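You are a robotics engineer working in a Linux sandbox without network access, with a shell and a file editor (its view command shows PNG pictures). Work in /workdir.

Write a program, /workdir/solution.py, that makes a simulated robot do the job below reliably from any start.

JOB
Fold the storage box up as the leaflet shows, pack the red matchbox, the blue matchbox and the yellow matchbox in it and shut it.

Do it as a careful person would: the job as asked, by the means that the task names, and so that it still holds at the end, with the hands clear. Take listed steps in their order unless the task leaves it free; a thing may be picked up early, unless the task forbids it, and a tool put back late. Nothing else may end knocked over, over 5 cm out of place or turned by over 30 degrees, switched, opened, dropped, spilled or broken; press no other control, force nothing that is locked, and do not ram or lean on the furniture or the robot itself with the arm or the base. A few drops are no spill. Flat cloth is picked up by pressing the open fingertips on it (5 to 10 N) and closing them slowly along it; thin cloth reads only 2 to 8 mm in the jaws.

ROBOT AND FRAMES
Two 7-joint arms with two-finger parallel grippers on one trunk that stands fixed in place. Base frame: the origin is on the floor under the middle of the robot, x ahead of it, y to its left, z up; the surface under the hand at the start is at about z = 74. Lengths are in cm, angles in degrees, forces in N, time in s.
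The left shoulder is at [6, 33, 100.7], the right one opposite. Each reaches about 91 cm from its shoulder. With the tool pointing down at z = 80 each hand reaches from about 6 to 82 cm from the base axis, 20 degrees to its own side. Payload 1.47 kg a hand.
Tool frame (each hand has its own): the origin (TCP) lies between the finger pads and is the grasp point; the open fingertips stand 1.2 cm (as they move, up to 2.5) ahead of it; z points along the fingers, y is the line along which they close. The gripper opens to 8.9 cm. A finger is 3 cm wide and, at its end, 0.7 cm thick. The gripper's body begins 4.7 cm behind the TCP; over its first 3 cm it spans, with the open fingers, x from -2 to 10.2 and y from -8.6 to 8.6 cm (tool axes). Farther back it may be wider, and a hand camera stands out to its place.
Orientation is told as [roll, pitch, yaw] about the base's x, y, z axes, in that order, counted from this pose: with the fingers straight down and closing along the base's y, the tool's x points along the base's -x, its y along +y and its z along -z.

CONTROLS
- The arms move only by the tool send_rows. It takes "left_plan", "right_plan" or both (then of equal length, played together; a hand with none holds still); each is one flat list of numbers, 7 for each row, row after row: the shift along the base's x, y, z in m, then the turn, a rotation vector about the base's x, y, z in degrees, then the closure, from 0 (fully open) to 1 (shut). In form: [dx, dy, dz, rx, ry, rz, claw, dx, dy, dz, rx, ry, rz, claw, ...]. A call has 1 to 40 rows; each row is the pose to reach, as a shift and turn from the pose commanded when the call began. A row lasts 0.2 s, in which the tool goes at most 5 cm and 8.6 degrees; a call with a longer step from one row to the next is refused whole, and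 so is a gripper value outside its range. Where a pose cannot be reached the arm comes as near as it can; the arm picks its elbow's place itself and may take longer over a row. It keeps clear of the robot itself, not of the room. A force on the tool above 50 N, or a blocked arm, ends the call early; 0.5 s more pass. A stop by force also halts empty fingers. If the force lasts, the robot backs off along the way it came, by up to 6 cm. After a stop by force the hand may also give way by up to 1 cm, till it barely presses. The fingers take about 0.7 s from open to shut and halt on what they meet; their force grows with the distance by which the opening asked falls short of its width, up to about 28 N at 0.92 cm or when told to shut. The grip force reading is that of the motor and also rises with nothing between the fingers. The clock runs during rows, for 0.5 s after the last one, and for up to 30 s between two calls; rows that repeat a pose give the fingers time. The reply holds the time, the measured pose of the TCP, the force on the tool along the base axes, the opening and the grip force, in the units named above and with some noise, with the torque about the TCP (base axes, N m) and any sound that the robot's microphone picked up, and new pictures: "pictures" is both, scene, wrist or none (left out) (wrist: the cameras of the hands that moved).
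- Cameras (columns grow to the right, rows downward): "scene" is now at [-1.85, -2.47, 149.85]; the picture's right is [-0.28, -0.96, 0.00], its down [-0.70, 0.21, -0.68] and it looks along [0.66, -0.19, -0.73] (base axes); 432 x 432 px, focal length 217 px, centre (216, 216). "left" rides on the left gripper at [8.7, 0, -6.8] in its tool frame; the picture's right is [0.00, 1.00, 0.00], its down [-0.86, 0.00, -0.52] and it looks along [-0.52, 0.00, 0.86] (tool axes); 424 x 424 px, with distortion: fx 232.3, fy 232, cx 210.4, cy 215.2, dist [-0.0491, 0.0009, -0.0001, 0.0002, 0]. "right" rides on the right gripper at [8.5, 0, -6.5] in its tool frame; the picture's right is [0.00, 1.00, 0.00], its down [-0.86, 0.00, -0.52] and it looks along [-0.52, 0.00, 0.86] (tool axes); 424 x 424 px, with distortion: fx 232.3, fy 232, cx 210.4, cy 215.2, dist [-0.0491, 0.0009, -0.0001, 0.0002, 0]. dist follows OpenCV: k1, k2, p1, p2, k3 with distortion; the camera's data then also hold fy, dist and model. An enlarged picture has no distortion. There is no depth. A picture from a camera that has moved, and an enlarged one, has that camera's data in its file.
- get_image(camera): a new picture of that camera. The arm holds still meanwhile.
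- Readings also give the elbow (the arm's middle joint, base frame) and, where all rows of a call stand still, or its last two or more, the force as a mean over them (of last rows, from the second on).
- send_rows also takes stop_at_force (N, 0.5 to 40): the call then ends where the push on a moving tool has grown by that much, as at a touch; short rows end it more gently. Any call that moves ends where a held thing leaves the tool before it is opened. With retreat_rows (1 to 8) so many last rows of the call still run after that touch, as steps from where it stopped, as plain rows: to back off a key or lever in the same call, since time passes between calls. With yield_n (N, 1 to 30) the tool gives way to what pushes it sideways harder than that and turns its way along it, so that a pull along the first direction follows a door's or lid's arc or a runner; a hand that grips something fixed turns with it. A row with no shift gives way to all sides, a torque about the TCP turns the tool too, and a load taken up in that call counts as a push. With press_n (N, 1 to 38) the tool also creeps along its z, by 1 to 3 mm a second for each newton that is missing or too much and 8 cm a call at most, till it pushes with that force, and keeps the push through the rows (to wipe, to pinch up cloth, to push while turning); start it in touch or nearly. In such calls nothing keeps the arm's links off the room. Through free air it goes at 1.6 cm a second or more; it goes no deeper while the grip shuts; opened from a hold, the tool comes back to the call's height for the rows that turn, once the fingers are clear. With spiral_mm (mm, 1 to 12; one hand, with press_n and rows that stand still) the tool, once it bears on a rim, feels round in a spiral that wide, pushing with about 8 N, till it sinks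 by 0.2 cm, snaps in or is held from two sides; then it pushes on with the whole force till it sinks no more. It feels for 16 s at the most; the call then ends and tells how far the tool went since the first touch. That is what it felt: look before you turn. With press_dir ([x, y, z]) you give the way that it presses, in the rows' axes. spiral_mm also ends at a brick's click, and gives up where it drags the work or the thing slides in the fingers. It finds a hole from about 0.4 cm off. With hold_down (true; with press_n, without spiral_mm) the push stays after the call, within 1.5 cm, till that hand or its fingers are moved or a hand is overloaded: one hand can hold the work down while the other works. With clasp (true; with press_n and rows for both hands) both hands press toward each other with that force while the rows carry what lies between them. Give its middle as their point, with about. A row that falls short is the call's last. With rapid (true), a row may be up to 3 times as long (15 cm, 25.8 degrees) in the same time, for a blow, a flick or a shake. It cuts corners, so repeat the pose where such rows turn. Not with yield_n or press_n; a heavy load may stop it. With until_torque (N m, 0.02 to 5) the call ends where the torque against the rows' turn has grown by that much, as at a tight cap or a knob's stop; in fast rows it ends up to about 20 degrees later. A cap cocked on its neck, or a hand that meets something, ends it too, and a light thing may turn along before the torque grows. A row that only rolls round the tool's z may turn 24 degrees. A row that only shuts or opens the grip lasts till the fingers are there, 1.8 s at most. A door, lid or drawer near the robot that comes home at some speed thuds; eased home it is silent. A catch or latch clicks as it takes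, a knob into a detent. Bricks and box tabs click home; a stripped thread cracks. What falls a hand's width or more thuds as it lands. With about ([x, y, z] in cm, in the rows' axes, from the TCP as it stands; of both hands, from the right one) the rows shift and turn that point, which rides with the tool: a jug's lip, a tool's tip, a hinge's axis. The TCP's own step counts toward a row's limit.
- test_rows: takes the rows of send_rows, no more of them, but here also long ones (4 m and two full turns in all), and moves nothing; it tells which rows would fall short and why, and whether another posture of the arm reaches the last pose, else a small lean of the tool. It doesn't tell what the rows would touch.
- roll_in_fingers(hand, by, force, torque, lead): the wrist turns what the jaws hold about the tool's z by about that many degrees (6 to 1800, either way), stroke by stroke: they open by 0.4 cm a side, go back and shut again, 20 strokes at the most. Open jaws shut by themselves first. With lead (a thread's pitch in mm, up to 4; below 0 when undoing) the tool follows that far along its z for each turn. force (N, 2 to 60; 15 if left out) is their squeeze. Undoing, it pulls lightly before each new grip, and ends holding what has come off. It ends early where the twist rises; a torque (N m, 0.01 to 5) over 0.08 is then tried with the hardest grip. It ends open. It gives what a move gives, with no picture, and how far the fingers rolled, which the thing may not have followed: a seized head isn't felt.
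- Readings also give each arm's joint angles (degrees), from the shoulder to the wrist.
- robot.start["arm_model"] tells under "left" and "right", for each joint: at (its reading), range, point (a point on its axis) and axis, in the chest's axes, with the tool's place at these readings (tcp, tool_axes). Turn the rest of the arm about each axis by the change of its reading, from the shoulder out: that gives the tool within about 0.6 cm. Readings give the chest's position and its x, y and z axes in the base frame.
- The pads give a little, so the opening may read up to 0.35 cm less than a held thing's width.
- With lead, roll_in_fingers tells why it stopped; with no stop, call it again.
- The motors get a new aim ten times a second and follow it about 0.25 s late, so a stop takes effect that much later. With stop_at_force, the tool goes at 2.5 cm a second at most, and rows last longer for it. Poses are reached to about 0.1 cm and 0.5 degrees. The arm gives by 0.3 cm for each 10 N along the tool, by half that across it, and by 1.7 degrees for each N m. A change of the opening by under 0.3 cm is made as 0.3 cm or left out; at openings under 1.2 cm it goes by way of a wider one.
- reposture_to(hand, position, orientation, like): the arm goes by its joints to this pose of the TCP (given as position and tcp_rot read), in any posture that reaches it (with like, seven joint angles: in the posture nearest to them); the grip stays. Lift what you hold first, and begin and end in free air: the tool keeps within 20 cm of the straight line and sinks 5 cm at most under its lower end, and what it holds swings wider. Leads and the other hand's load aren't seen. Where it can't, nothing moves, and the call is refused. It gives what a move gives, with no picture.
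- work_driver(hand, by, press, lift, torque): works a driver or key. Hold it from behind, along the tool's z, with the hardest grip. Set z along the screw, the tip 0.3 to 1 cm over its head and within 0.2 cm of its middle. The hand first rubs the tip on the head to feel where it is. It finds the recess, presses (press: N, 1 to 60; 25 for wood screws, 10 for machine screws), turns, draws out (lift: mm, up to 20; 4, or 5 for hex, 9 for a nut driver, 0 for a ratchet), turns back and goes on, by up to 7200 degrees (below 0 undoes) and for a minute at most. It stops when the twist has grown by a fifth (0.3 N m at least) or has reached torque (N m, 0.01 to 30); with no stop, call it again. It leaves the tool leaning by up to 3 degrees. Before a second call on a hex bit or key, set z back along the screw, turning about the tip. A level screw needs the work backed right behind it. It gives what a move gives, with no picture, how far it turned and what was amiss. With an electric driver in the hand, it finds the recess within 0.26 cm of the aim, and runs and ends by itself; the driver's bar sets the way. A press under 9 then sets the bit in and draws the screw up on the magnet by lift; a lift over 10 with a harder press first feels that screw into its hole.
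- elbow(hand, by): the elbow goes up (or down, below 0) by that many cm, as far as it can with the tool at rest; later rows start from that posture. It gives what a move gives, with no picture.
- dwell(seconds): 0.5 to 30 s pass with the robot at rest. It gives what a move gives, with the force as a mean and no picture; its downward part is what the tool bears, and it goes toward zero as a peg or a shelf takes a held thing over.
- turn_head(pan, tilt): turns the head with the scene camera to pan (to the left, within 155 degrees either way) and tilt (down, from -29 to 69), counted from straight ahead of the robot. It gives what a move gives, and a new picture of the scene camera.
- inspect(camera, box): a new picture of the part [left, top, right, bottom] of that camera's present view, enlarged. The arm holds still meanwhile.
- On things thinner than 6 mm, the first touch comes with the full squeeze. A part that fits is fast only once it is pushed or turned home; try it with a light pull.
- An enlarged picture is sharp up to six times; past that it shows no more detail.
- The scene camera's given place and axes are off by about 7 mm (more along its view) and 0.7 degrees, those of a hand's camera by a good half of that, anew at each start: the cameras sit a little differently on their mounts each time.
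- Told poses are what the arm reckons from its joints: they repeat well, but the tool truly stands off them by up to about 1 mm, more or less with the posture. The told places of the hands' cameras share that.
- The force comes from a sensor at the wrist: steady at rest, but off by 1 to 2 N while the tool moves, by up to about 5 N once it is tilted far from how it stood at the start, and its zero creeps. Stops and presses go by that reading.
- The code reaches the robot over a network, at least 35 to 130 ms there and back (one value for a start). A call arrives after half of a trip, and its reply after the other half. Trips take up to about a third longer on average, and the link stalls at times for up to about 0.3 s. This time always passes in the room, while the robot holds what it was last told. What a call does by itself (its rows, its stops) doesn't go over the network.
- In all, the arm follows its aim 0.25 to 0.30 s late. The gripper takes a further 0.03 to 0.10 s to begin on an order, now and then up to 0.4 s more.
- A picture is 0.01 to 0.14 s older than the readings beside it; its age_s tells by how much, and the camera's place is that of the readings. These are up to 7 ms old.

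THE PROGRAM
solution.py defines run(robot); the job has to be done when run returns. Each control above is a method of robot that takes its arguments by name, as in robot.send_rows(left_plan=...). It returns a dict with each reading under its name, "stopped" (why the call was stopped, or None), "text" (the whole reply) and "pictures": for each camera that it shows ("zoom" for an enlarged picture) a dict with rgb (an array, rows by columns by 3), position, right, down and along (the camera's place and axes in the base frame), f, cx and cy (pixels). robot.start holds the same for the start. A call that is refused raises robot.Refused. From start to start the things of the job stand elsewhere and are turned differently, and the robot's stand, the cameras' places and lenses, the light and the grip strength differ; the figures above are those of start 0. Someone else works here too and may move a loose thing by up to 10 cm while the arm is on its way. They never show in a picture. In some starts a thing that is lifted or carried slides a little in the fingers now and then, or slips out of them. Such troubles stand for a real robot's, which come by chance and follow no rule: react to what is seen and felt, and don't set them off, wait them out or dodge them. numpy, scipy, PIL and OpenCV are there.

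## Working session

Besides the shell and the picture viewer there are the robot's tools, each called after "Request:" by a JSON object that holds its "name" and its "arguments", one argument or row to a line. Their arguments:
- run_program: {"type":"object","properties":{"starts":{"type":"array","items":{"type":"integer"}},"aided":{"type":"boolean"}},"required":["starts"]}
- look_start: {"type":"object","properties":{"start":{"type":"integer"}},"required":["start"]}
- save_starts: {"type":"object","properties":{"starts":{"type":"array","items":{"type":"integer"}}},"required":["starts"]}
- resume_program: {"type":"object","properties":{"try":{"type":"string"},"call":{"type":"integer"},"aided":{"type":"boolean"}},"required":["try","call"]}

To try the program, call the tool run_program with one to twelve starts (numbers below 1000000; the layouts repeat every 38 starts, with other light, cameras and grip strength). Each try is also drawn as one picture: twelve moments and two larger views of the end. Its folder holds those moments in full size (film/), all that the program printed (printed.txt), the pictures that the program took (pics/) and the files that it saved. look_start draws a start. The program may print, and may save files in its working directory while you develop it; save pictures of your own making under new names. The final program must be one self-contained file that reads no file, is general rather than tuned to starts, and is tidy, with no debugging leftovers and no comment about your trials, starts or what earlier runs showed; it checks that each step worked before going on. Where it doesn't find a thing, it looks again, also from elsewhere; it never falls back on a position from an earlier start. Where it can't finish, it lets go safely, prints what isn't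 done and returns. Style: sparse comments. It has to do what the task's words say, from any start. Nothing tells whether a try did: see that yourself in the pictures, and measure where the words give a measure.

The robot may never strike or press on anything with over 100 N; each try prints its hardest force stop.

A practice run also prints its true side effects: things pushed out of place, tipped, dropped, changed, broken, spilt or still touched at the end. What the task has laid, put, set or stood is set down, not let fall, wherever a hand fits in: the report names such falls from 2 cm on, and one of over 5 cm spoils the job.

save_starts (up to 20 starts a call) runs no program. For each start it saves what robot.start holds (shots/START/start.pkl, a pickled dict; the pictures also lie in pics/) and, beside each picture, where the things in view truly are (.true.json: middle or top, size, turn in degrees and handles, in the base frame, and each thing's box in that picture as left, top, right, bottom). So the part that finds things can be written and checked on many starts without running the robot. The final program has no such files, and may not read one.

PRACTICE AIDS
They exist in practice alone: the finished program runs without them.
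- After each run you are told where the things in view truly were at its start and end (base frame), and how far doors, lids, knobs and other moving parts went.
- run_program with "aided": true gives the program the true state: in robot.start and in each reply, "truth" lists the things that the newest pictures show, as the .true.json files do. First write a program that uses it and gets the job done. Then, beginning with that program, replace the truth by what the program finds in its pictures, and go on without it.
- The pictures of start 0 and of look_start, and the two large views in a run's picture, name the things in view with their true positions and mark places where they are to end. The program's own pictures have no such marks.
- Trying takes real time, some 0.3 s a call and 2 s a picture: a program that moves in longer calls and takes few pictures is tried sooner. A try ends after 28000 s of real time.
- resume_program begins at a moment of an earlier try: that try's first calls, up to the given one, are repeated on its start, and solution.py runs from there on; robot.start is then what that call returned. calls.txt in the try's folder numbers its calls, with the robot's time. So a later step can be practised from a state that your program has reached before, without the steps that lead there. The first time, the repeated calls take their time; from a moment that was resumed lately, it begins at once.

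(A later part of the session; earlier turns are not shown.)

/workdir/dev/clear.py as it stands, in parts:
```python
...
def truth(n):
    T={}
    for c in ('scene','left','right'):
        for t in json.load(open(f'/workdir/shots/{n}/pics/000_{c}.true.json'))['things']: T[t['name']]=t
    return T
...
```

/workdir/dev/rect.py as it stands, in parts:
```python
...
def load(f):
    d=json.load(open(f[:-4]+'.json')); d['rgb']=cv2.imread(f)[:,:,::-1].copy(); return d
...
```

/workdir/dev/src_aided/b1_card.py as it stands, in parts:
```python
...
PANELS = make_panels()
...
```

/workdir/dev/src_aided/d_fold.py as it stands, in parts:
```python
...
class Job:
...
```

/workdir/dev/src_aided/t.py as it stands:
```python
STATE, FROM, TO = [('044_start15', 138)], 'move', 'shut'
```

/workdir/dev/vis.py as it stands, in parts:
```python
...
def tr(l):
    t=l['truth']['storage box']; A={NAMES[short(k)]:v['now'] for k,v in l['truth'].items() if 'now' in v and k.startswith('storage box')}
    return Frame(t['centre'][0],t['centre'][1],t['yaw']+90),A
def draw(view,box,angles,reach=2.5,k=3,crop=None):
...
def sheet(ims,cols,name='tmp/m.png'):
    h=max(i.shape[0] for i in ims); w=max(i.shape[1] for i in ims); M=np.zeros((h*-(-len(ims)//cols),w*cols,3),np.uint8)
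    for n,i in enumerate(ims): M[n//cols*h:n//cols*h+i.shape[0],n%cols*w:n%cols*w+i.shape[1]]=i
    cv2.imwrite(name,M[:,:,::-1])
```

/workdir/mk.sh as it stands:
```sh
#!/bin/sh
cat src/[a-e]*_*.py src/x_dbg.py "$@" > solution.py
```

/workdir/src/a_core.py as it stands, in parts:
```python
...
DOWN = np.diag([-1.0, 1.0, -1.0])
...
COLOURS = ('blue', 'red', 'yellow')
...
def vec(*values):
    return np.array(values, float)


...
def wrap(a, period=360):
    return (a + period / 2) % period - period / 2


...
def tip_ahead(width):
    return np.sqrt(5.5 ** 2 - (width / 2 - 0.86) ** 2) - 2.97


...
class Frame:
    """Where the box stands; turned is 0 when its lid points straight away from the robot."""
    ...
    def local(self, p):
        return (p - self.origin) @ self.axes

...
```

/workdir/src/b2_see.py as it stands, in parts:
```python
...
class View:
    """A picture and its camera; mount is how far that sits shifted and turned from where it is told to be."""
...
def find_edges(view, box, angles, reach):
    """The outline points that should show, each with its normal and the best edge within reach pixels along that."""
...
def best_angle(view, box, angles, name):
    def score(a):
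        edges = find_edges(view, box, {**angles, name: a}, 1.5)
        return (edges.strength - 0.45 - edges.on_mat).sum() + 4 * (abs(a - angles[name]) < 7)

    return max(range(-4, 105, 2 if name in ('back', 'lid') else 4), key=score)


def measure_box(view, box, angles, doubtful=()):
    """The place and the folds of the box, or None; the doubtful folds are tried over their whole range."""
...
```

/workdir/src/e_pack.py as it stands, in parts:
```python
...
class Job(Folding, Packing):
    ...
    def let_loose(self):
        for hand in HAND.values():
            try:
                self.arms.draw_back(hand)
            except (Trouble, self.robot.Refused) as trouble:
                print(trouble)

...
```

```bash
cd /workdir; cat src/e_pack.py; echo ------; cat src/x_dbg.py; echo -----; cat src/y_aid.py; echo ----; cat src/t.py
```

```text
class Packing(Bench):
    def reaches(self, *path):
        return 'short' not in self.robot.test_rows(**self.arms.plan('right', path))['text']

    def standing(self):
        return self.angles.get('back', 0) > 60

    def grips(self, colour, narrow=False):
        """Upright grips that keep the hand over the mat and clear of the other matchboxes and of the box."""
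        (x, y, along), box, found = self.matchboxes[colour], self.box, []
        for quarter in range(-4, 5):
            yaw, size = wrap(along, 180) + 90 * quarter, MATCHBOX[1 - quarter % 2]
            q = vec(x, y, TABLE + 0.4, 0, 0, yaw, size + 2)
            if not -14 < yaw < 260 or narrow and quarter % 2 or stretch(q) > REACH:
                continue
            elbow = 5.3 + 0.37 * q[6]
            hand, fingers = ([q[:3] + tool_axes(q) @ (a, s * b, 0) for a, b in points for s in (1, -1)] for points in (
                ((10.9, 2.2), (1.5, elbow), (-1.5, elbow), (-5.5, 2.5)), [(a, q[6] / 2 + 1.0) for a in (-1.6, 0, 1.6)]))
            if any(p[1] > self.mat.left + 2 or p[0] > self.mat.back + 4 for p in hand):
                continue
            if self.standing() and any(abs(box.local(p)[0]) < 14 and abs(box.local(p)[1]) < 8 for p in hand + fingers):
                continue
            if all(gap_to(m, p) > 0.3 for c, m in self.matchboxes.items() if c != colour for p in fingers):
                found.append((abs(yaw - (0 if narrow else 70)) + 60 * (quarter % 2), q))
        return [q for _, q in sorted(found, key=lambda f: f[0])]

    def slide(self, colour, q, way):
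        """Draws a matchbox the given way under the fingertips, which touch it at q."""
        arms = self.arms
        q, way = raised(q, abs(tool_axes(q)[2, :2]) @ (1.55, 0.6)), way * min(1, 9 / norm(way))
        self.travel(shifted(q, (*0.6 * way[:2], 7)), 24 if self.standing() else 14)
        arms.go('right', raised(q, 3))
        arms.go('right', raised(q, -0.8), step=0.2, stop_at_force=1.5)
        arms.by('right', press_n=3, press_dir=[0, 0, -1], wait=2)
        arms.by('right', way * 1.08, step=0.6, press_n=3, press_dir=[0, 0, -1])
        arms.by('right', (0, 0, 2))
        arms.by('right', -7 * tool_axes(q)[:, 2])
        self.matchboxes[colour][:2] += way[:2]

    def draw_out(self, colour):
        """Slides a matchbox toward open ground, the hand leaning away from the box or from the mat's borders."""
        mat, box = self.mat, self.box
        start = vec(*self.matchboxes[colour][:2], TABLE + MATCHBOX[2])
        p = box.local(start)
        if self.standing() and abs(p[0]) < 24 and abs(p[1]) < 16:
            return self.slide(colour, box.pose(p, 24 * p[:2] / norm(p[:2])), box.way(9 if p[0] > -9 else -9, 0, 0))
        goal = vec(min(start[0], mat.back - 6), min(start[1], mat.left - 5.5), start[2])
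        while stretch(vec(*goal, 0, 0, 0, 0)) > REACH - 2.5 or norm(goal - start) < 3:
            goal[0] -= 0.5
        if start[0] > mat.back - 5.5 or start[1] < mat.left - 15:
            postures = [(-lean * cos(yaw), -lean * sin(yaw), yaw) for lean in (30, 36) for yaw in (60, 45, 30)]
        else:
            postures = [(-lean, -40 + lean / 4, 180) for lean in (0, 8, 16, 24, 30)]
        poses = [vec(*start, *posture, 0) for posture in postures]
        self.slide(colour, next((q for q in poses if stretch(q) < REACH), min(poses, key=stretch)), goal - start)

    def take(self, colour, narrow=False):
        """Grips the matchbox where it is seen last thing; returns its size between the fingers."""
        arms = self.arms
        for attempt in range(9):
            grips = [q for q in self.grips(colour, narrow) if self.reaches(raised(q, 7), q)]
            if grips:
                q, before = grips[0], self.matchboxes[colour]
                if narrow:
                    q = vec(*q[:2], TABLE + 1.0, -LEAN * cos(q[5]), -LEAN * sin(q[5]), *q[5:])
                self.travel(raised(q, 5), 24 if attempt else 16)
                seen = self.spot(self.view(), colour, before, 4)
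                change = self.matchboxes[colour] - before
                if seen and norm(change[:2]) < 1.2 and abs(wrap(change[2], 180)) < 12:
                    q += (*change[:2], 0, 0, 0, wrap(change[2], 180), 0)
                    if self.close_on(q):
                        return q[6] - 2
            else:
                self.locate(colour)
                if not any(self.reaches(raised(q, 7), q) for q in self.grips(colour, narrow)):
                    self.draw_out(colour)
            self.locate(colour)
        raise Trouble('the %s matchbox could not be gripped' % colour)

    def close_on(self, q):
        arms, size = self.arms, q[6] - 2
        arms.go('right', raised(q, 2.2))
        if not arms.go('right', q, step=0.5, stop_at_force=6):
            arms.by('right', width=size - 0.6, wait=4)
            if self.holds(size):
                return True
            arms.by('right', width=size + 2, wait=2)
        arms.by('right', (0, 0, 5))
        return False

    def holds(self, size):
        return size - 0.45 < self.arms.width('right') < size + 0.35

    def carry(self, colour, size, *path):
        """Tells whether the matchbox came along; if not, looks where it lies."""
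        arms = self.arms
        for q in (raised(arms.pose['right'], 2.4), *path):
            arms.go('right', q, step=3, until_lost=True)
            if not self.holds(size):
                self.matchboxes[colour][:2] = arms.pose['right'][:2]
                arms.by('right', width=size + 0.5, wait=2)
                arms.by('right', (0, 0, 8))
                self.locate(colour)
                return False
        return True

    def set_down(self, q, size, room):
        arms = self.arms
        arms.go('right', raised(q, -0.6), step=0.25, stop_at_force=3)
        arms.by('right', width=size + room, wait=3)

    def park(self, colour, place):
        arms = self.arms
        for _ in range(4):
            size = self.take(colour)
            q = arms.pose['right']
            yaw = min((a for a in range(0, 181, 90) if (a % 180 == 0) == (size < 4.5)), key=lambda a: abs(a - q[5]))
            goal = vec(*place, q[2], 0, 0, yaw, q[6])
            side = vec(q[0], min(q[1], self.mat.left - 14), q[2] + 2.4, *q[3:])
            if self.carry(colour, size, side, raised(goal, 2.4)):
                self.set_down(goal, size, 2)
                arms.by('right', (0, 0, 5))
                if not self.spot(self.view(), colour, place, 4):
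                    self.locate(colour)
                return
        raise Trouble('the %s matchbox keeps slipping' % colour)

    def slot(self):
        """X, Y and the height of a free place in the box; failing that, the top of a matchbox."""
        def room(x):
            rim = [self.box.at(x + a, -0.4 + b, 0) for a in (-2.5, 0, 2.5) for b in (-2.7, -1.3, 0, 1.3, 2.7)]
            return min([gap_to(self.matchboxes[c], p) for c in self.packed for p in rim] + [1])

        x = next((x for x in (-4.6, 4.6) if room(x) > 0.3), max(np.arange(-4.6, 4.7, 0.1), key=room))
        if room(x) > -0.25:
            return x, -0.4, 0
        x, y, _ = min((self.box.local(vec(*self.matchboxes[c][:2], 0)) for c in self.packed), key=lambda p: abs(p[1]))
        return np.clip(x, -4.6, 4.6), np.clip(y, -1.5, 0.3), MATCHBOX[2]

    def put_in(self, colour):
        arms, box = self.arms, self.box
        self.rest(1, 0)
        size = self.take(colour, True)
        q, (x, y, z) = arms.pose['right'], self.slot()
        s = np.sign(box.local(q[:3])[0])
        goal = box.pose((x, y, z + q[2] - TABLE + THICK + abs(x) / 25), (-1.3 * x, -LEAN), 0, q[6])
        beside = box.pose((19 * s, -2, 3.4), (0, -LEAN), 0, q[6])
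        if self.carry(colour, size, beside, shifted(beside, box.way(-5 * s, 0, 4.4)), shifted(goal, box.way(0, -0.8, 6.6 - z)),
                      shifted(goal, box.way(0, -0.3, 2.2))):
            self.set_down(goal, size, 0.5)
            arms.by('right', box.way(0, -1, 8), step=2)
            self.matchboxes[colour] = vec(*goal[:2], box.turned)

    def pack(self, colour):
        """Puts the matchbox in, till it is seen inside and clear of where the wings and the tuck go down."""
        for _ in range(7):
            x, y, along = self.matchboxes[colour]
            p, skew = self.box.local(vec(x, y, TABLE + THICK + MATCHBOX[2])), along - self.box.turned
            half = abs(vec((sin(skew), cos(skew)), (cos(skew), sin(skew)))) @ MATCHBOX[:2] / 2
            way = np.clip(p[:2], half - (7.3, 4.6), (7.3, 9) - half) - p[:2]
            if abs(p[0]) > 8 or abs(p[1]) > HALF:
                self.put_in(colour)
            elif way.any():
                q = self.box.pose((p[0], min(p[1], 0.6), p[2]), (-p[0], -LEAN))
                self.slide(colour, q, self.box.way(*(way + 0.5 * np.sign(way)), 0))
            else:
                self.packed.append(colour)
                return
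            view = self.look()
            for c in self.packed:
                self.spot(view, c, self.box.origin, 6)
            if not self.spot(view, colour, self.matchboxes[colour], 8):
                self.locate(colour)
        raise Trouble('the %s matchbox did not come to lie in the box' % colour)


class Job(Folding, Packing):
    def work_place(self):
        """Where both hands reach the box and the left one stays clear of the things beside the mat."""
        mat = self.mat
        turned = np.clip(5 + 0.48 * (47 - mat.edge), 5, 17)
        x = max(mat.edge + 6.2 + 8.6 * sin(turned), 36.5)
        return Frame(x, min(-26 - 0.38 * (54 - x), mat.left - 21), turned)

    def clear_mat(self):
        """Sets the matchboxes aside on the right, those last that have to be slid out first."""
        x, y, _ = self.work_place().origin
        places, later = [(x - 4 + 8 * k, y - 37) for k in range(3)], []
        for colour in sorted(COLOURS, key=lambda c: self.matchboxes[c][1]):
            if self.grips(colour):
                self.park(colour, places.pop())
            else:
                later.append(colour)
        if later:
            self.bring(Frame(self.mat.edge + 8.5, self.mat.left - 24, 0), 2, 8)
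        for colour in later:
            self.park(colour, places.pop())

    def let_loose(self):
        for hand in HAND.values():
            try:
                self.arms.draw_back(hand)
            except (Trouble, self.robot.Refused) as trouble:
                print(trouble)

    def fold(self, step, expected, slack):
        """Repeats the step till the folds are seen to stand within slack degrees of what is expected."""
        for _ in range(3):
            try:
                step()
            except Trouble as trouble:
                print('trying again:', trouble)
                self.let_loose()
            self.look(expected)
            if all(self.angles[name] > angle - slack for name, angle in expected.items()):
                return
        raise Trouble('the fold does not stay')

    def raise_front(self):
        """The front wall is raised from below, where it overhangs the table's edge."""
        self.bring(Frame(max(self.mat.edge + 6.5, 30), self.mat.left - 16, 0), 0.5, 4)
        self.front_wall()

    def move_box(self):
        goal = self.work_place()
        for _ in range(3):
            self.fold(lambda: self.carry_box(goal), {}, 0)
            if norm(self.box.origin - goal.origin) < 1.5 and abs(self.box.turned - goal.turned) < 5:
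                return
        raise Trouble('the box could not be moved')

    def lock(self, s):
        side = HAND[s]

        def roll():
            self.angles.update({side + ' top': 90, side + ' inner': 90})
            self.inner_wall(s)

        self.fold(roll, {side + ' outer': 90}, 9)
        self.angles.update({side + ' ' + part: 90 for part in ('outer', 'front ear', 'back ear')})

    def close_lid(self):
        self.angles['tuck'] = 88
        self.fold(self.shut, {'lid': 90}, 5)

    def steps(self):
        def fold(name, step, s, angle, slack):
            return 'fold the ' + name, lambda: self.fold(lambda: step(*s), {name: angle}, slack)

        return [('find the things', self.survey), ('set the matchboxes aside', self.clear_mat),
                fold('front', self.raise_front, (), 86, 12), ('move the box', self.move_box), fold('back', self.back_wall, (), 82, 12),
                *[fold(HAND[s] + ' back ear', self.back_ear, (s,), 85, 16) for s in (-1, 1)],
                *[fold(HAND[s] + ' front ear', self.front_ear, (s,), 86, 16) for s in (-1, 1)],
                *[fold(HAND[s] + ' outer', self.outer_wall, (s,), 47, 18) for s in (1, -1)],
                *[('lock the %s wall' % HAND[s], partial(self.lock, s)) for s in (-1, 1)],
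                *[('pack the %s matchbox' % colour, partial(self.pack, colour)) for colour in COLOURS],
                ('fold the right wing and the tuck', partial(self.fold, self.right_flaps, {'right wing': 92, 'tuck': 62}, 14)),
                fold('left wing', self.left_flap, (), 92, 14), ('shut the lid', self.close_lid)]


def run(robot):
    job = Job(robot)
    steps = job.steps()
    for k, (_, step) in enumerate(steps):
        try:
            step()
        except (Trouble, robot.Refused) as trouble:
            job.let_loose()
            print('Stopped because %s. Not done: %s.' % (trouble, ', '.join(name for name, _ in steps[k:])))
            return
    print('The box is folded, packed and shut.')
------

import pickle, os, time
np.set_printoptions(precision=2, suppress=True, linewidth=200)
KNOWN = ('t:', 'left_', 'right_', 'chest', 'head pan')
def extra(r): return " ".join(l.replace("the force on the tool changed by as much as was asked; the commanded pose now lies on the row's line, as far along as the tool got", "touch") for l in r["text"].split("\n") if not l.startswith(KNOWN) and "joints allow" not in l and "stops so far" not in l)[:200]
def short(n): return ''.join(w[0] for w in n[12:].split()).upper()
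class Spy:
    def __init__(s, robot, n=0):
        s.r, s.n, s.start, s.Refused, s.truth, s.log, s.seen, s.tag = robot, n, robot.start, robot.Refused, {}, [], {}, ''
        s.out = open('trace.txt', 'w'); s.job = None; s.joints = []; s.note(robot.start)
    def note(s, r):
        for t in r.get('truth', []) or []: s.truth[t['name']] = t; s.seen[t['name']] = s.n
    def __getattr__(s, name):
        f = getattr(s.r, name)
        def call(**kw):
            s.n += 1; r = f(**kw); s.note(r); e = extra(r)
            if name == 'send_rows':
                h = 'left' if 'left_plan' in kw else 'right'
                F = s.job.box if s.job and s.job.box else Frame(0, 0, 90)
                ax = Rotation.from_euler('xyz', r[h + '_tcp_rot'], degrees=True).as_matrix() @ DOWN
                tip = r[h + '_position'] + ax[:, 2] * tip_ahead(r[h + '_grip_width'])
                s.out.write('%d %s t%.0f %s tip%s F%s w%.2f %s\n' % (s.n, s.tag, r['t'], h[0], F.local(tip).round(1), (r[h + '_wrist_force'] @ F.axes).round(1), r[h + '_grip_width'], s.news() + e[-60:])); s.out.flush()
                s.joints.append((s.n, s.tag, h, r[h + '_joint angles'], r[h + '_elbow'], tip, ax))
                if e.strip() and not e.endswith('touch') and 'left the tool' not in e: print('   ', s.n, s.tag, h[0], e[:150])
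            if name == 'reposture_to': s.out.write('%d %s t%.0f reposture %s %s %s\n' % (s.n, s.tag, r['t'], kw['hand'], r[kw['hand'] + '_joint angles'], e))
            return r
        return call
    def angles(s, since=0): return {short(k): t['now'] for k, t in s.truth.items() if 'now' in t and k.startswith('storage box') and s.seen[k] >= since}
    def news(s):
        a = s.angles(); t = s.truth.get('storage box'); old = s.__dict__.setdefault('old', {})
        if t: a.update(x=t['centre'][0] * 5, y=t['centre'][1] * 5, yaw=t['yaw'] + 90, tilt=t['tilt'])
        d = {k: v for k, v in a.items() if abs(v - old.get(k, 0)) > .9}; old.update(d)
        return ' '.join('%s=%.1f' % (k, v / 5) if k in 'xy' else '%s=%.0f' % (k, v) for k, v in d.items()) + ' '
    def frame(s):
        t = s.truth['storage box']; return Frame(t['centre'][0], t['centre'][1], t['yaw'] + 90)
    def snap(s, c=None, half=42):
        pic = SCENE; c = s.frame().origin + vec(2, 0, 3) if c is None else c
        d = c - pic['position']; z = d @ pic['along']
        u, v = pic['cx'] + pic['f'] * (d @ pic['right']) / z, pic['cy'] + pic['f'] * (d @ pic['down']) / z
        return s.inspect(camera='scene', box=[int(u - half), int(v - half), int(u - half) + 2 * half, int(v - half) + 2 * half])
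    def say(s, since=0):
        t = s.truth['storage box']
        return '%s %s tilt%s ' % (t['centre'][:2], t['yaw'] + 90, t['tilt']) + ' '.join('%s=%.0f' % kv for kv in sorted(s.angles(since).items()) if abs(kv[1]) > 0.6)
SCENE = {}
def begin(robot, state=None):
    spy = Spy(robot); job = Job(spy); spy.job = job
    if state:
        d = pickle.load(open('/workdir/runs/%s/state_%d.pkl' % state, 'rb')); spy.n = state[1]
        SCENE.update(d.pop('scene')); spy.truth.update({**d.pop('truth'), **spy.truth}); spy.seen = {k: 0 for k in spy.truth}; job.arms.pose = d.pop('pose')
        for k, v in d.items(): setattr(job, k, Frame(*v[1:]) if isinstance(v, tuple) and len(v) == 4 and isinstance(v[0], str) and v[0] == 'F' else v)
    else: SCENE.update({k: v for k, v in robot.start['pictures']['scene'].items() if k != 'rgb'})
    rows = job.arms.rows
    def logged(hand, path, *a):
        out = rows(hand, path, *a); spy.log += [(spy.n + 1, spy.tag, hand, q) for q in out]; return out
    job.arms.rows = logged
    return spy, job
def mark(spy, tag):
    job = spy.job; spy.tag = tag
    d = {k: ('F', *v.origin[:2], v.turned) if isinstance(v, Frame) else v for k, v in vars(job).items() if k not in ('robot', 'arms', 'eyes') and not callable(v)}
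    pickle.dump(dict(d, pose=job.arms.pose, scene=SCENE, truth=spy.truth), open('state_%d.pkl' % spy.n, 'wb'))
    pickle.dump(spy.joints, open('joints.pkl', 'wb')); pickle.dump(spy.log, open('poses.pkl', 'wb'))
    print('#', spy.n, tag, 't%.0f' % job.arms.last['t'])
-----

from types import SimpleNamespace
LOOKS = []
NAMES = dict(FW='front', BW='back', L='lid', TF='tuck', **{h[0].upper() + k: h + ' ' + v for h in ('left', 'right') for k, v in dict(FE='front ear', BE='back ear', OW='outer', WT='top', IW='inner', LW='wing').items()})
def aid(spy, job):
    arms = job.arms
    def measure():
        n = spy.n + 1
        pics = [spy.get_image(camera='right')['pictures']['right'], spy.inspect(camera='right', box=[80, 20, 344, 284])['pictures']['zoom']]
        spy.snap(); job.box = spy.frame(); job.angles = {NAMES[k]: v for k, v in spy.angles().items()}; print('  look', spy.say(n))
        LOOKS.append(dict(tag=spy.tag, pics=pics, truth={k: v for k, v in spy.truth.items()}, angles=spy.angles(n), tool=arms.measured('right'))); pickle.dump(LOOKS, open('looks.pkl', 'wb'))
    def true(c):
        t = spy.truth[c + ' matchbox']; return vec(*t['centre'][:2], t['yaw'])
    def spot(c):
        pic = spy.get_image(camera='right')['pictures']['right']; job.matchboxes[c] = true(c); print('  spot', c, true(c))
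        LOOKS.append(dict(tag='spot ' + c, pics=[pic], truth=dict(spy.truth), tool=arms.measured('right'))); pickle.dump(LOOKS, open('looks.pkl', 'wb')); return True
    def locate(c): spy.snap(vec(*job.matchboxes[c][:2], 75)); job.matchboxes[c] = true(c)
    job.measure, job.spot, job.locate = measure, spot, locate
    if not hasattr(job, 'matchboxes'):
        job.matchboxes = {c: true(c) for c in COLOURS}; job.box = spy.frame()
        x, y = spy.truth['glue pot']['centre'][:2]
        job.mat = SimpleNamespace(edge=x - 21.5, back=x + 17.5, left=y - 6.2, right=y - 56.5)
def plan(spy, job):
    arms, mat = job.arms, job.mat
    turned = np.clip(5 + 0.48 * (47 - mat.edge), 5, 17)
    x = max(mat.edge + 6.2 + 8.6 * sin(turned), 36.5)
    work = job.work = Frame(x, min(-26 - 0.38 * (54 - x), mat.left - 21), turned)
    places = [(x - 4 + 8 * k, work.origin[1] - 37) for k in range(3)]
    def bring(goal, tol, atol):
        for k in range(9):
            spy.snap(); job.box = spy.frame(); print('  drag', spy.say())
            if abs(goal.origin - job.box.origin)[0] < tol and abs(goal.origin - job.box.origin)[1] < tol + 1 and abs(job.box.turned) < atol: break
            job.drag(goal)
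    def park():
        arms.go('left', vec(32, 20, 102, 0, 0, 0, 0)); later = []
        for c in sorted(COLOURS, key=lambda c: job.matchboxes[c][1]):
            if job.grips(c): job.park(c, places.pop())
            else: later.append(c)
        if later: bring(Frame(mat.edge + 8.5, mat.left - 24, 0), 2, 8)
        for c in later: job.park(c, places.pop())
    return [('park', park), ('drag', lambda: bring(Frame(max(mat.edge + 6.5, 30), mat.left - 16, 0), .5, 4)), ('front', job.front_wall), ('move', lambda: job.carry_box(work)), ('back', job.back_wall),
            ('beL', lambda: job.back_ear(-1)), ('beR', lambda: job.back_ear(1)), ('feL', lambda: job.front_ear(-1)), ('feR', lambda: job.front_ear(1)), ('outR', lambda: job.outer_wall(1)), ('outL', lambda: job.outer_wall(-1)),
            ('inL', lambda: job.inner_wall(-1)), ('inR', lambda: job.inner_wall(1)),
            ('pack1', lambda: job.pack('red', -4.6)), ('pack2', lambda: job.pack('blue', 4.6)), ('pack3', lambda: job.pack('yellow', 0)),
            ('flapsR', job.right_flaps), ('flapL', job.left_flap), ('shut', job.shut)]
def run(robot):
    state = STATE and min(STATE, key=lambda s: norm(pickle.load(open('/workdir/runs/%s/state_%d.pkl' % s, 'rb'))['pose']['right'][:2] - robot.start['right_position'][:2]))
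    spy, job = begin(robot, state); aid(spy, job)
    steps = plan(spy, job); names = [n for n, _ in steps]
    for name, step in steps[names.index(FROM):names.index(TO) + 1]:
        mark(spy, name); step()
        if name != 'park': job.look()
    mark(spy, 'end')
----
STATE, FROM, TO = [('044_start15', 138)], 'move', 'shut'
```

```bash
cd /workdir; cat dev/vis.py; echo ----; cat tmp/b.py; echo ----; cat tmp/a.py; echo; ls tmp dev; df -h . | tail -1; du -sh runs; cat shots/0/pics/000_scene.true.json | head -c 1500
```

```text
import sys; sys.path.insert(0,'.'); sys.path.insert(0,'dev')
import pickle,time,glob
from solution import *
def tr(l):
    t=l['truth']['storage box']; A={NAMES[short(k)]:v['now'] for k,v in l['truth'].items() if 'now' in v and k.startswith('storage box')}
    return Frame(t['centre'][0],t['centre'][1],t['yaw']+90),A
def draw(view,box,angles,reach=2.5,k=3,crop=None):
    im=cv2.resize(np.uint8(np.clip(view.rgb*1.4,0,255)),None,fx=k,fy=k,interpolation=cv2.INTER_CUBIC)
    e=find_edges(view,box,angles,reach); P=e.pixels-e.shift[:,None]*e.normals
    for p,q,r,s in zip(P,e.pixels,e.rim,e.strength):
        a,b=[tuple(int(v) for v in (z+.5)*k) for z in (p,q)]
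        if s>.3: cv2.line(im,a,b,(255,255,255),1)
        cv2.circle(im,a,1,((0,255,0) if r else (0,255,255)) if s>.5 else (255,0,0),-1)
    lo=np.maximum(P.min(0)-12,0)*k; hi=(P.max(0)+12)*k
    return im[int(lo[1]):int(hi[1]),int(lo[0]):int(hi[0])]
def sheet(ims,cols,name='tmp/m.png'):
    h=max(i.shape[0] for i in ims); w=max(i.shape[1] for i in ims); M=np.zeros((h*-(-len(ims)//cols),w*cols,3),np.uint8)
    for n,i in enumerate(ims): M[n//cols*h:n//cols*h+i.shape[0],n%cols*w:n%cols*w+i.shape[1]]=i
    cv2.imwrite(name,M[:,:,::-1])
----
import sys; sys.path.insert(0,"dev")
from vis import *
from scipy.optimize import least_squares
def mount_for(L,g):
    views=[View(l['pics'][0],gains=g) for l in L]; st=[tr(l) for l in L]; x=np.zeros(6)
    for reach in (10,5,2.5):
        for v in views: v.remount(x)
        E=[find_edges(v,*s,reach) for v,s in zip(views,st)]
        def err(x):
            o=[]
            for v,s,e in zip(views,st,E):
                v.remount(x); o.append(((v.project(carried(*placed(*s),e.marks))-e.pixels)*e.normals).sum(1)*e.strength*e.rim)
            return np.concatenate(o+[x])
        x=least_squares(err,x,loss='cauchy',f_scale=reach/4).x
    return x
ab=lambda k:''.join(w[0] for w in k.split())
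if __name__=='__main__':
  for runs in (('044_start4','052_start4'),('044_start15','056_start15')):
    L=[l for r in runs for l in pickle.load(open(f'runs/{r}/looks.pkl','rb')) if not l['tag'].startswith('spot')]
    g=card_gains([View(L[0]['pics'][0])],tr(L[0])[0])
    m=mount_for(L,g); print(runs,m,g); np.save('tmp/mount_%s.npy'%runs[0][4:],np.r_[m,g]); ims=[]
    for l in L:
        v=View(l['pics'][0],m,g); b,A=tr(l); t0=time.time()
        A0={k:a+3 for k,a in A.items() if a>20}
        for side in('left','right'):
            if A.get(side+' inner',0)>85 and A[side+' outer']>85: A0.update({side+' '+k:90 for k in('inner','outer','top','front ear','back ear')})
        r=measure_box(v,Frame(*(b.origin[:2]+(.6,-.5)),b.turned+2),A0)
        if r is None: print(l['tag'],'none',support(v,b,A).mean()); ims.append(draw(v,b,A,k=2)); continue
        print('%-6s'%l['tag'],r[0].origin[:2]-b.origin[:2],'%.1f sup %.2f'%(r[0].turned-b.turned,support(v,*r).mean()),' '.join('%s%+.0f'%(ab(k),a-A[k]) for k,a in r[1].items() if a!=90),'| scan',
              ' '.join('%s=%d/%.0f'%(ab(k),q,A.get(k,0)) for k in PANELS if k!='floor' and 'top' not in k and abs((q:=best_angle(v,*r,k))-A.get(k,0))>8))
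        ims.append(draw(v,*r,k=2))
    if runs[0]=='044_start4': sheet([ims[i] for i in (8,9,10,12,14,16)],2)
----
import sys; sys.path.insert(0,"dev")
from vis import *
import clear
out=[]
for n in range(20):
    d=pickle.load(open(f'shots/{n}/start.pkl','rb')); T=clear.truth(n); t0=time.time()
    v=View(d['pictures']['scene']); b=find_box(v,Frame(55,-25,0),{},55,np.arange(-180,180,4)); t=T['storage box']
    out.append('%d none'%n if b is None else '%d %s %.0f %.1fs'%(n,b.origin[:2]-t['centre'][:2],b.turned-t['yaw']-90,time.time()-t0))
print(' | '.join(out))

dev:
cal1.py
clear.py
clear2.py
dry.py
dry2.py
dry3.py
e1.py
e10.py
e11.py
e12.py
e13.py
e14.py
e15.py
e16.py
e17.py
e18.py
e19.py
e2.py
e20.py
e21.py
e22.py
e23.py
e24.py
e3.py
e4.py
e5.py
e6.py
e7.py
e8.py
e9.py
kin.py
lay.py
lib.py
lib_old.py
rect.py
src_aided
steps.py
touch.py
vis.py

tmp:
a.py
b.py
cal0.npy
m.png
m2.png
mount_start15.npy
mount_start4.npy
r.png
t1.py
/dev/vda        252G  1.9G   80G   3% /
427M	runs
{"time_s": 0.0, "things": [{"name": "storage box", "centre": [48.3, -33.9, 74.1], "size": [17.1, 10.7, 0.2], "yaw": -85.0, "tilt": 0, "foot_top_z": [74.0, 74.2], "box": [230, 225, 275, 254]}, {"name": "red matchbox", "centre": [58.5, -11.3, 74.8], "size": [5.4, 3.8, 1.7], "yaw": -7.0, "tilt": 0, "foot_top_z": [74.0, 75.7], "box": [192, 225, 202, 238]}, {"name": "storage box inside", "top": [48.7, -33.9, 74.2], "size": [13.2, 8.1], "yaw": -85.0}, {"name": "blue matchbox", "centre": [66.4, -51.8, 74.8], "size": [5.4, 3.8, 1.7], "yaw": -1.0, "tilt": 0, "foot_top_z": [74.0, 75.7], "box": [265, 197, 277, 208]}, {"name": "yellow matchbox", "centre": [74.0, -3.6, 74.8], "size": [5.4, 3.8, 1.7], "yaw": -108.0, "tilt": 0, "foot_top_z": [74.0, 75.7], "box": [168, 207, 181, 215]}, {"name": "short paste brush",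 "centre": [59.4, 1.5, 83.6], "size": [1.3, 1.3, 16.8], "yaw": -90.0, "tilt": 6, "foot_top_z": [75.1, 92.0], "box": [160, 207, 168, 232]}, {"name": "yellow little drawer", "centre": [51.0, 10.5, 79.2], "size": [5.5, 7.9, 10.3], "yaw": 0.0, "tilt": 0, "foot_top_z": [74.0, 84.3], "box": [133, 238, 160, 265]}, {"name": "glue pot", "centre": [58.5, 1.5, 77.3], "size": [6.4, 6.4, 6.6], "yaw": -90.0, "tilt": 0, "foot_top_z": [74.0, 80.6], "box": [159, 226, 176, 244]}, {"name": "red little drawer", "centre": [64.5, 10.0, 79.2], "size": [5.5, 7.9, 10.3], "yaw": -86.0, "tilt": 0, "foot_top_z": [74.0, 84.3], "box": [136, 212, 155, 240]}, {"name": "storage box right wall top", "centre": [49.5
```

```bash
cd /workdir; cat > src/x_dbg.py <<'EOF'


import pickle, os, time, traceback
np.set_printoptions(precision=2, suppress=True, linewidth=200)
KNOWN = ('t:', 'left_', 'right_', 'chest', 'head pan')
NAMES = dict(FW='front', BW='back', L='lid', TF='tuck', **{h[0].upper() + k: h + ' ' + v for h in ('left', 'right') for k, v in dict(FE='front ear', BE='back ear', OW='outer', WT='top', IW='inner', LW='wing').items()})
SHORT = {v: k for k, v in NAMES.items()}
def extra(r): return " ".join(l.replace("the force on the tool changed by as much as was asked; the commanded pose now lies on the row's line, as far along as the tool got", "touch") for l in r["text"].split("\n") if not l.startswith(KNOWN) and "joints allow" not in l and "stops so far" not in l)[:260]
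def short(n): return ''.join(w[0] for w in n[12:].split()).upper()
class Spy:
    def __init__(s, robot, n=0):
        s.r, s.n, s.start, s.Refused, s.truth, s.log, s.seen, s.tag = robot, n, robot.start, robot.Refused, {}, [], {}, ''
        s.out = open('trace.txt', 'w'); s.job = None; s.joints = []; s.note(robot.start)
    def note(s, r):
        for t in r.get('truth', []) or []: s.truth[t['name']] = t; s.seen[t['name']] = s.n
    def tell(s, *a): s.out.write(' '.join(map(str, a)) + '\n'); s.out.flush()
    def __getattr__(s, name):
        f = getattr(s.r, name)
        def call(**kw):
            s.n += 1; r = f(**kw); s.note(r); e = extra(r)
            if name == 'send_rows':
                h = 'left' if 'left_plan' in kw else 'right'
                F = s.job.box if s.job and s.job.box else Frame(0, 0, 90)
                ax = Rotation.from_euler('xyz', r[h + '_tcp_rot'], degrees=True).as_matrix() @ DOWN
                tip = r[h + '_position'] + ax[:, 2] * tip_ahead(r[h + '_grip_width'])
                s.tell('%d %s t%.0f %s tip%s F%s w%.2f %s' % (s.n, s.tag, r['t'], h[0], F.local(tip).round(1), (r[h + '_wrist_force'] @ F.axes).round(1), r[h + '_grip_width'], s.news() + e[-90:]))
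                s.joints.append((s.n, s.tag, h, r[h + '_joint angles'], r[h + '_elbow'], tip, ax))
                if e.strip() and not e.endswith('touch') and 'left the tool' not in e: s.tell('!!', s.n, s.tag, h[0], e)
            if name == 'reposture_to': s.tell('%d %s t%.0f reposture %s %s %s' % (s.n, s.tag, r['t'], kw['hand'], r[kw['hand'] + '_joint angles'], e))
            return r
        return call
    def angles(s, since=0): return {short(k): t['now'] for k, t in s.truth.items() if 'now' in t and k.startswith('storage box') and s.seen[k] >= since}
    def news(s):
        a = s.angles(); t = s.truth.get('storage box'); old = s.__dict__.setdefault('old', {})
        if t: a.update(x=t['centre'][0] * 5, y=t['centre'][1] * 5, yaw=t['yaw'] + 90, tilt=t['tilt'])
        d = {k: v for k, v in a.items() if abs(v - old.get(k, 0)) > .9}; old.update(d)
        out = ' '.join('%s=%.1f' % (k, v / 5) if k in 'xy' else '%s=%.0f' % (k, v) for k, v in d.items()) + ' '
        for c in COLOURS:
            t = s.truth.get(c + ' matchbox')
            if t:
                v = vec(*t['centre'], t['yaw'] / 20, t['tilt'] / 20)
                if norm(v - old.get(c, 0)) > .25: old[c] = v; out += '%s%s/%.0f/%.0f ' % (c[0], t['centre'], t['yaw'], t['tilt'])
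        return out
    def frame(s):
        t = s.truth['storage box']; return Frame(t['centre'][0], t['centre'][1], t['yaw'] + 90)
    def snap(s, c=None, half=42):
        pic = SCENE; c = s.job.box.origin + vec(2, 0, 3) if c is None else c
        d = c - pic['position']; z = d @ pic['along']
        u, v = pic['cx'] + pic['f'] * (d @ pic['right']) / z, pic['cy'] + pic['f'] * (d @ pic['down']) / z
        return s.inspect(camera='scene', box=[int(u - half), int(v - half), int(u - half) + 2 * half, int(v - half) + 2 * half])
SCENE = {}
def freeze(v): return ('F', *v.origin[:2], v.turned) if isinstance(v, Frame) else v
def thaw(v): return Frame(*v[1:]) if isinstance(v, tuple) and len(v) == 4 and isinstance(v[0], str) and v[0] == 'F' else v
def begin(robot, state=None):
    spy = Spy(robot); job = Job(spy); spy.job = job
    if state:
        d = pickle.load(open('/workdir/runs/%s/state_%d.pkl' % state, 'rb')); spy.n = state[1]; spy.step = d.pop('step')
        SCENE.update(d.pop('scene')); spy.truth.update({**d.pop('truth'), **spy.truth}); spy.seen = {k: 0 for k in spy.truth}; job.arms.pose = d.pop('pose')
        for k, v in d.items(): setattr(job, k, thaw(v))
    else: spy.step = 0; SCENE.update({k: v for k, v in robot.start['pictures']['scene'].items() if k != 'rgb'})
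    rows = job.arms.rows
    def logged(hand, path, *a):
        out = rows(hand, path, *a); spy.log += [(spy.n + 1, spy.tag, hand, q) for q in out]; return out
    job.arms.rows = logged
    return spy, job
def mark(spy, tag, step):
    job = spy.job; spy.tag = tag
    d = {k: freeze(v) for k, v in vars(job).items() if k not in ('robot', 'arms') and not callable(v)}
    pickle.dump(dict(d, pose=job.arms.pose, scene=SCENE, truth=spy.truth, step=step), open('state_%d.pkl' % spy.n, 'wb'))
    pickle.dump(spy.joints, open('joints.pkl', 'wb')); pickle.dump(spy.log, open('poses.pkl', 'wb'))
    spy.tell('#', spy.n, tag, 't%.0f' % job.arms.last['t'])
EOF
cat > src/y_aid.py <<'EOF'
TAGS = 'survey park front move back beL beR feL feR outR outL inL inR pack1 pack2 pack3 flapsR flapL shut'.split()
def watch(spy, job):
    view, measure, spot = job.view, job.measure, job.spot
    def saved():
        v = view()
        pickle.dump(dict(tag=spy.tag, pics=[v.picture], truth=dict(spy.truth), angles=spy.angles(spy.n), mount=job.mount, gains=job.gains, box=freeze(job.box), known=dict(job.angles), expected=spy.__dict__.get('expected')), open('look_%03d.pkl' % spy.n, 'wb'))
        return v
    def measured(expected=None):
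        n = spy.n; spy.expected = expected
        try: return measure(expected)
        finally:
            spy.expected = None
            if 'storage box' in spy.truth:
                t, A = spy.frame(), spy.angles(n)
                spy.tell('@', spy.n, spy.tag, 'box', job.box.origin[:2].round(1), '%.0f' % job.box.turned, 'err', (job.box.origin - t.origin)[:2].round(1), '%.0f' % (job.box.turned - t.turned),
                         ' '.join('%s=%.0f/%s' % (SHORT[k], a, '%.0f' % A[SHORT[k]] if SHORT[k] in A else '?') for k, a in job.angles.items()))
    def spotted(v, colour, near, half):
        ok = spot(v, colour, near, half); t = spy.truth.get(colour + ' matchbox')
        if t: spy.tell('@', spy.n, spy.tag, 'spot', colour, ok, 'true', t['centre'], t['yaw'], t['tilt'], *(['err', (job.matchboxes[colour][:2] - t['centre'][:2]).round(2), '%.0f' % wrap(job.matchboxes[colour][2] - t['yaw'], 180)] if ok else []))
        return ok
    job.view, job.measure, job.spot = saved, measured, spotted
def run(robot):
    state = STATE and min(STATE, key=lambda s: norm(pickle.load(open('/workdir/runs/%s/state_%d.pkl' % s, 'rb'))['pose']['right'][:2] - robot.start['right_position'][:2]))
    spy, job = begin(robot, state); watch(spy, job)
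    steps = job.steps()
    for k in range(spy.step, TAGS.index(TO) + 1):
        mark(spy, TAGS[k], k)
        try: steps[k][1]()
        except (Trouble, robot.Refused) as trouble:
            print('STOP', spy.n, TAGS[k], trouble); spy.tell(traceback.format_exc())
            if job.box: spy.snap()
            job.let_loose(); break
        if k == 0 and 'glue pot' in spy.truth:
            x, y = spy.truth['glue pot']['centre'][:2]; m = job.mat
            spy.tell('@ mat err', (vec(m.edge, m.back, m.left, m.right) - (x - 21.5, x + 17.5, y - 6.2, y - 56.5)).round(1), 'mount', job.mount, 'gains', job.gains, 'box', (job.box.origin - spy.frame().origin).round(2), job.box.turned - spy.frame().turned,
                     *[(c, (job.matchboxes[c][:2] - spy.truth[c + ' matchbox']['centre'][:2]).round(1)) for c in COLOURS if c + ' matchbox' in spy.truth])
    mark(spy, 'end', k + 1); print('end', spy.n, TAGS[k], 't%.0f' % job.arms.last['t'])
EOF
echo "STATE, TO = None, 'shut'" > src/t.py
./mk.sh src/y_aid.py src/t.py
cat > tmp/b.py <<'EOF'
import sys; sys.path.insert(0,"dev")
from vis import *
ab=lambda k:''.join(w[0] for w in k.split())
def sup(v,b,A):
    e=find_edges(v,b,A,1.5); return '%d %.2f %.2f'%(len(e.rim),e.strength.mean(),e.on_mat[e.rim].mean())
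for runs in (('044_start4','052_start4'),('044_start15','056_start15')):
    L=[l for r in runs for l in pickle.load(open(f'runs/{r}/looks.pkl','rb')) if not l['tag'].startswith('spot')]
    mg=np.load('tmp/mount_%s.npy'%runs[0][4:]); m,g=mg[:6],mg[6:]
    for l in L:
        v=View(l['pics'][0],m,g); b,A=tr(l); t0=time.time()
        A0={k:a+3 for k,a in A.items() if a>20}
        for side in('left','right'):
            if A.get(side+' inner',0)>85 and A[side+' outer']>85: A0.update({side+' '+k:90 for k in('inner','outer','top','front ear','back ear')})
        r=measure_box(v,Frame(*(b.origin[:2]+(.6,-.5)),b.turned+2),A0); t1=time.time()-t0
        if r is None: print(l['tag'],'none',sup(v,b,A)); continue
        print('%-6s'%l['tag'],r[0].origin[:2]-b.origin[:2],'%.1f %s %.1fs'%(r[0].turned-b.turned,sup(v,*r),t1),' '.join('%s%+.0f'%(ab(k),a-A[k]) for k,a in r[1].items() if a!=90),'| scan',
              ' '.join('%s=%d/%.0f'%(ab(k),q,A.get(k,0)) for k in PANELS if k!='floor' and 'top' not in k and abs((q:=best_angle(v,r[0],{k:0,**r[1]},k))-A.get(k,0))>8))
EOF
time python3 tmp/b.py
```

```text
drag   [-0.13  0.02] 0.1 281 0.62 0.00 0.0s  | scan 
front  [-0.01 -0.06] 0.4 265 0.79 0.00 0.0s f+1 | scan lfe=12/0
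back   [0.08 0.06] -0.7 314 0.76 0.00 0.0s f+2 b+2 | scan rfe=12/0 rw=-4/9
beL    [-0.02 -0.02] 0.5 311 0.80 0.00 0.0s f+3 b+1 lbe+2 | scan rfe=12/0
beR    [ 0.05 -0.04] 0.9 311 0.81 0.00 0.1s f+3 b+1 lbe+2 rbe+1 | scan rfe=12/0
feL    [ 0.11 -0.04] 0.3 391 0.80 0.00 0.1s lfe+1 f+2 b+2 lbe+2 rbe+0 | scan rfe=16/0
feR    [0.09 0.05] 0.2 427 0.79 0.00 0.1s lfe+2 f+1 rfe+0 b+2 lbe+1 rbe+1 | scan 
outR   [-0.    0.17] -0.2 430 0.81 0.00 0.1s lfe+3 f+2 rfe-0 b+2 lbe+2 ro-0 rbe+1 | scan 
outL   [-0.02  0.01] 0.0 418 0.82 0.00 0.1s lfe+1 f+3 lo+2 rfe+2 b+2 lbe+2 ro+1 rbe+3 | scan 
inL    [0.05 0.08] -0.6 394 0.85 0.00 0.1s f+2 rfe+1 b+1 ro+1 rbe+2 | scan 
inR    [0.02 0.03] 0.1 400 0.87 0.00 0.1s f+2 b+1 | scan 
pack1  [0.02 0.12] 0.1 402 0.86 0.00 0.0s f+2 b+1 | scan 
pack2  [-0.01  0.08] 0.7 409 0.87 0.00 0.0s f+2 b+1 | scan 
pack3  [-0.07  0.06] 0.4 367 0.85 0.00 0.0s f+3 b+0 | scan rfe=104/90 rbe=80/90
flapsR [-0.01  0.06] 0.7 431 0.88 0.00 0.1s f+3 b-0 rw+2 t-0 | scan 
flapL  [ 0.03 -0.09] 0.4 424 0.85 0.00 0.1s f+2 b-1 rw+3 lw+2 t+3 | scan 
shut   [-0.05 -0.01] 0.1 311 0.83 0.00 0.1s f+1 b-1 rw+3 l+2 lw+3 t+3 | scan rfe=16/90 lfe=16/90
drag   [-0.07  0.07] -0.2 279 0.62 0.00 0.0s  | scan 
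front  [-0.11  0.02] 0.2 295 0.74 0.00 0.0s f+4 | scan rfe=4/-6 lfe=4/-6
move   [ 0.09 -0.04] -0.2 297 0.75 0.00 0.0s f+4 | scan rfe=4/-6 lfe=4/-6
back   [ 0.14 -0.04] -0.4 329 0.76 0.00 0.1s f+3 b+1 | scan f=96/86 rfe=4/-6 rw=-4/8
beL    [0.05 0.02] -0.5 359 0.78 0.00 0.1s f+3 b+1 lbe+2 | scan f=96/87 rfe=4/-6 rw=-4/6 lfe=4/-6
beR    [0.03 0.  ] -0.7 379 0.80 0.00 0.1s f+3 b+2 lbe+2 rbe+2 | scan rfe=4/-6 lfe=4/-6
feL    [0.1  0.05] -0.4 404 0.83 0.00 0.1s lfe+2 f+4 b+2 lbe+2 rbe+2 | scan rfe=4/-6
feR    [ 0.1  -0.05] 0.3 425 0.53 0.01 0.1s lfe+3 f+3 rfe+1 b+0 lbe+3 rbe+2 | scan lbe=16/85 lo=88/0
outR   [0.01 0.12] 0.2 404 0.79 0.00 0.1s lfe+2 f+4 rfe+1 b+1 lbe+4 ro+1 rbe+3 | scan 
outL   [-0.01 -0.07] -0.3 397 0.82 0.00 0.1s lfe+1 f+3 lo+1 rfe+3 b+3 lbe+2 ro+3 rbe+3 | scan 
inL    [-0.01 -0.19] 0.0 385 0.82 0.00 0.1s f+3 rfe+3 b+1 ro+5 rbe+4 | scan 
inR    [ 0.06 -0.18] 0.5 385 0.86 0.00 0.1s f+2 rfe+3 b+0 ro+3 rbe+4 ri+4 rt+4 | scan 
pack1  [ 0.14 -0.15] 0.2 338 0.84 0.00 0.1s f+3 rfe+3 b+0 ro+2 rbe+3 ri+1 rt+2 | scan rbe=104/86
real	0m56.415s
user	0m56.423s
sys	0m0.104s
```

```bash
cd /workdir; cat > tmp/c.py <<'EOF'
import sys; sys.path.insert(0,"dev")
from vis import *
L=pickle.load(open('runs/056_start15/looks.pkl','rb')); mg=np.load('tmp/mount_start15.npy')
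ims=[]
for l in L:
    if l['tag'] in('feL','feR'):
        v=View(l['pics'][0],mg[:6],mg[6:]); print(l['tag'],{k:x for k,x in l['pics'][0].items() if k!='rgb'}, v.rgb.mean((0,1))); ims.append(draw(v,*tr(l),k=2))
sheet(ims,2)
EOF
python3 tmp/c.py
```

```text
feL {'position': array([ 29.53, -35.61, 106.97]), 'right': array([-0.39,  0.92, -0.  ]), 'down': array([0.86, 0.37, 0.34]), 'along': array([ 0.32,  0.13, -0.94]), 'f': 232.3, 'cx': 210.4, 'cy': 215.2, 'fy': 232.0, 'dist': array([-0.05,  0.  , -0.  ,  0.  ,  0.  ]), 'model': 'radial', 'age_s': 0.025} [90.33 84.41 71.65]
feR {'position': array([ 30.22, -39.94, 106.07]), 'right': array([-0.39,  0.92,  0.06]), 'down': array([0.86, 0.34, 0.38]), 'along': array([ 0.33,  0.2 , -0.92]), 'f': 232.3, 'cx': 210.4, 'cy': 215.2, 'fy': 232.0, 'dist': array([-0.05,  0.  , -0.  ,  0.  ,  0.  ]), 'model': 'radial', 'age_s': 0.021} [89.41 84.5  74.49]
```

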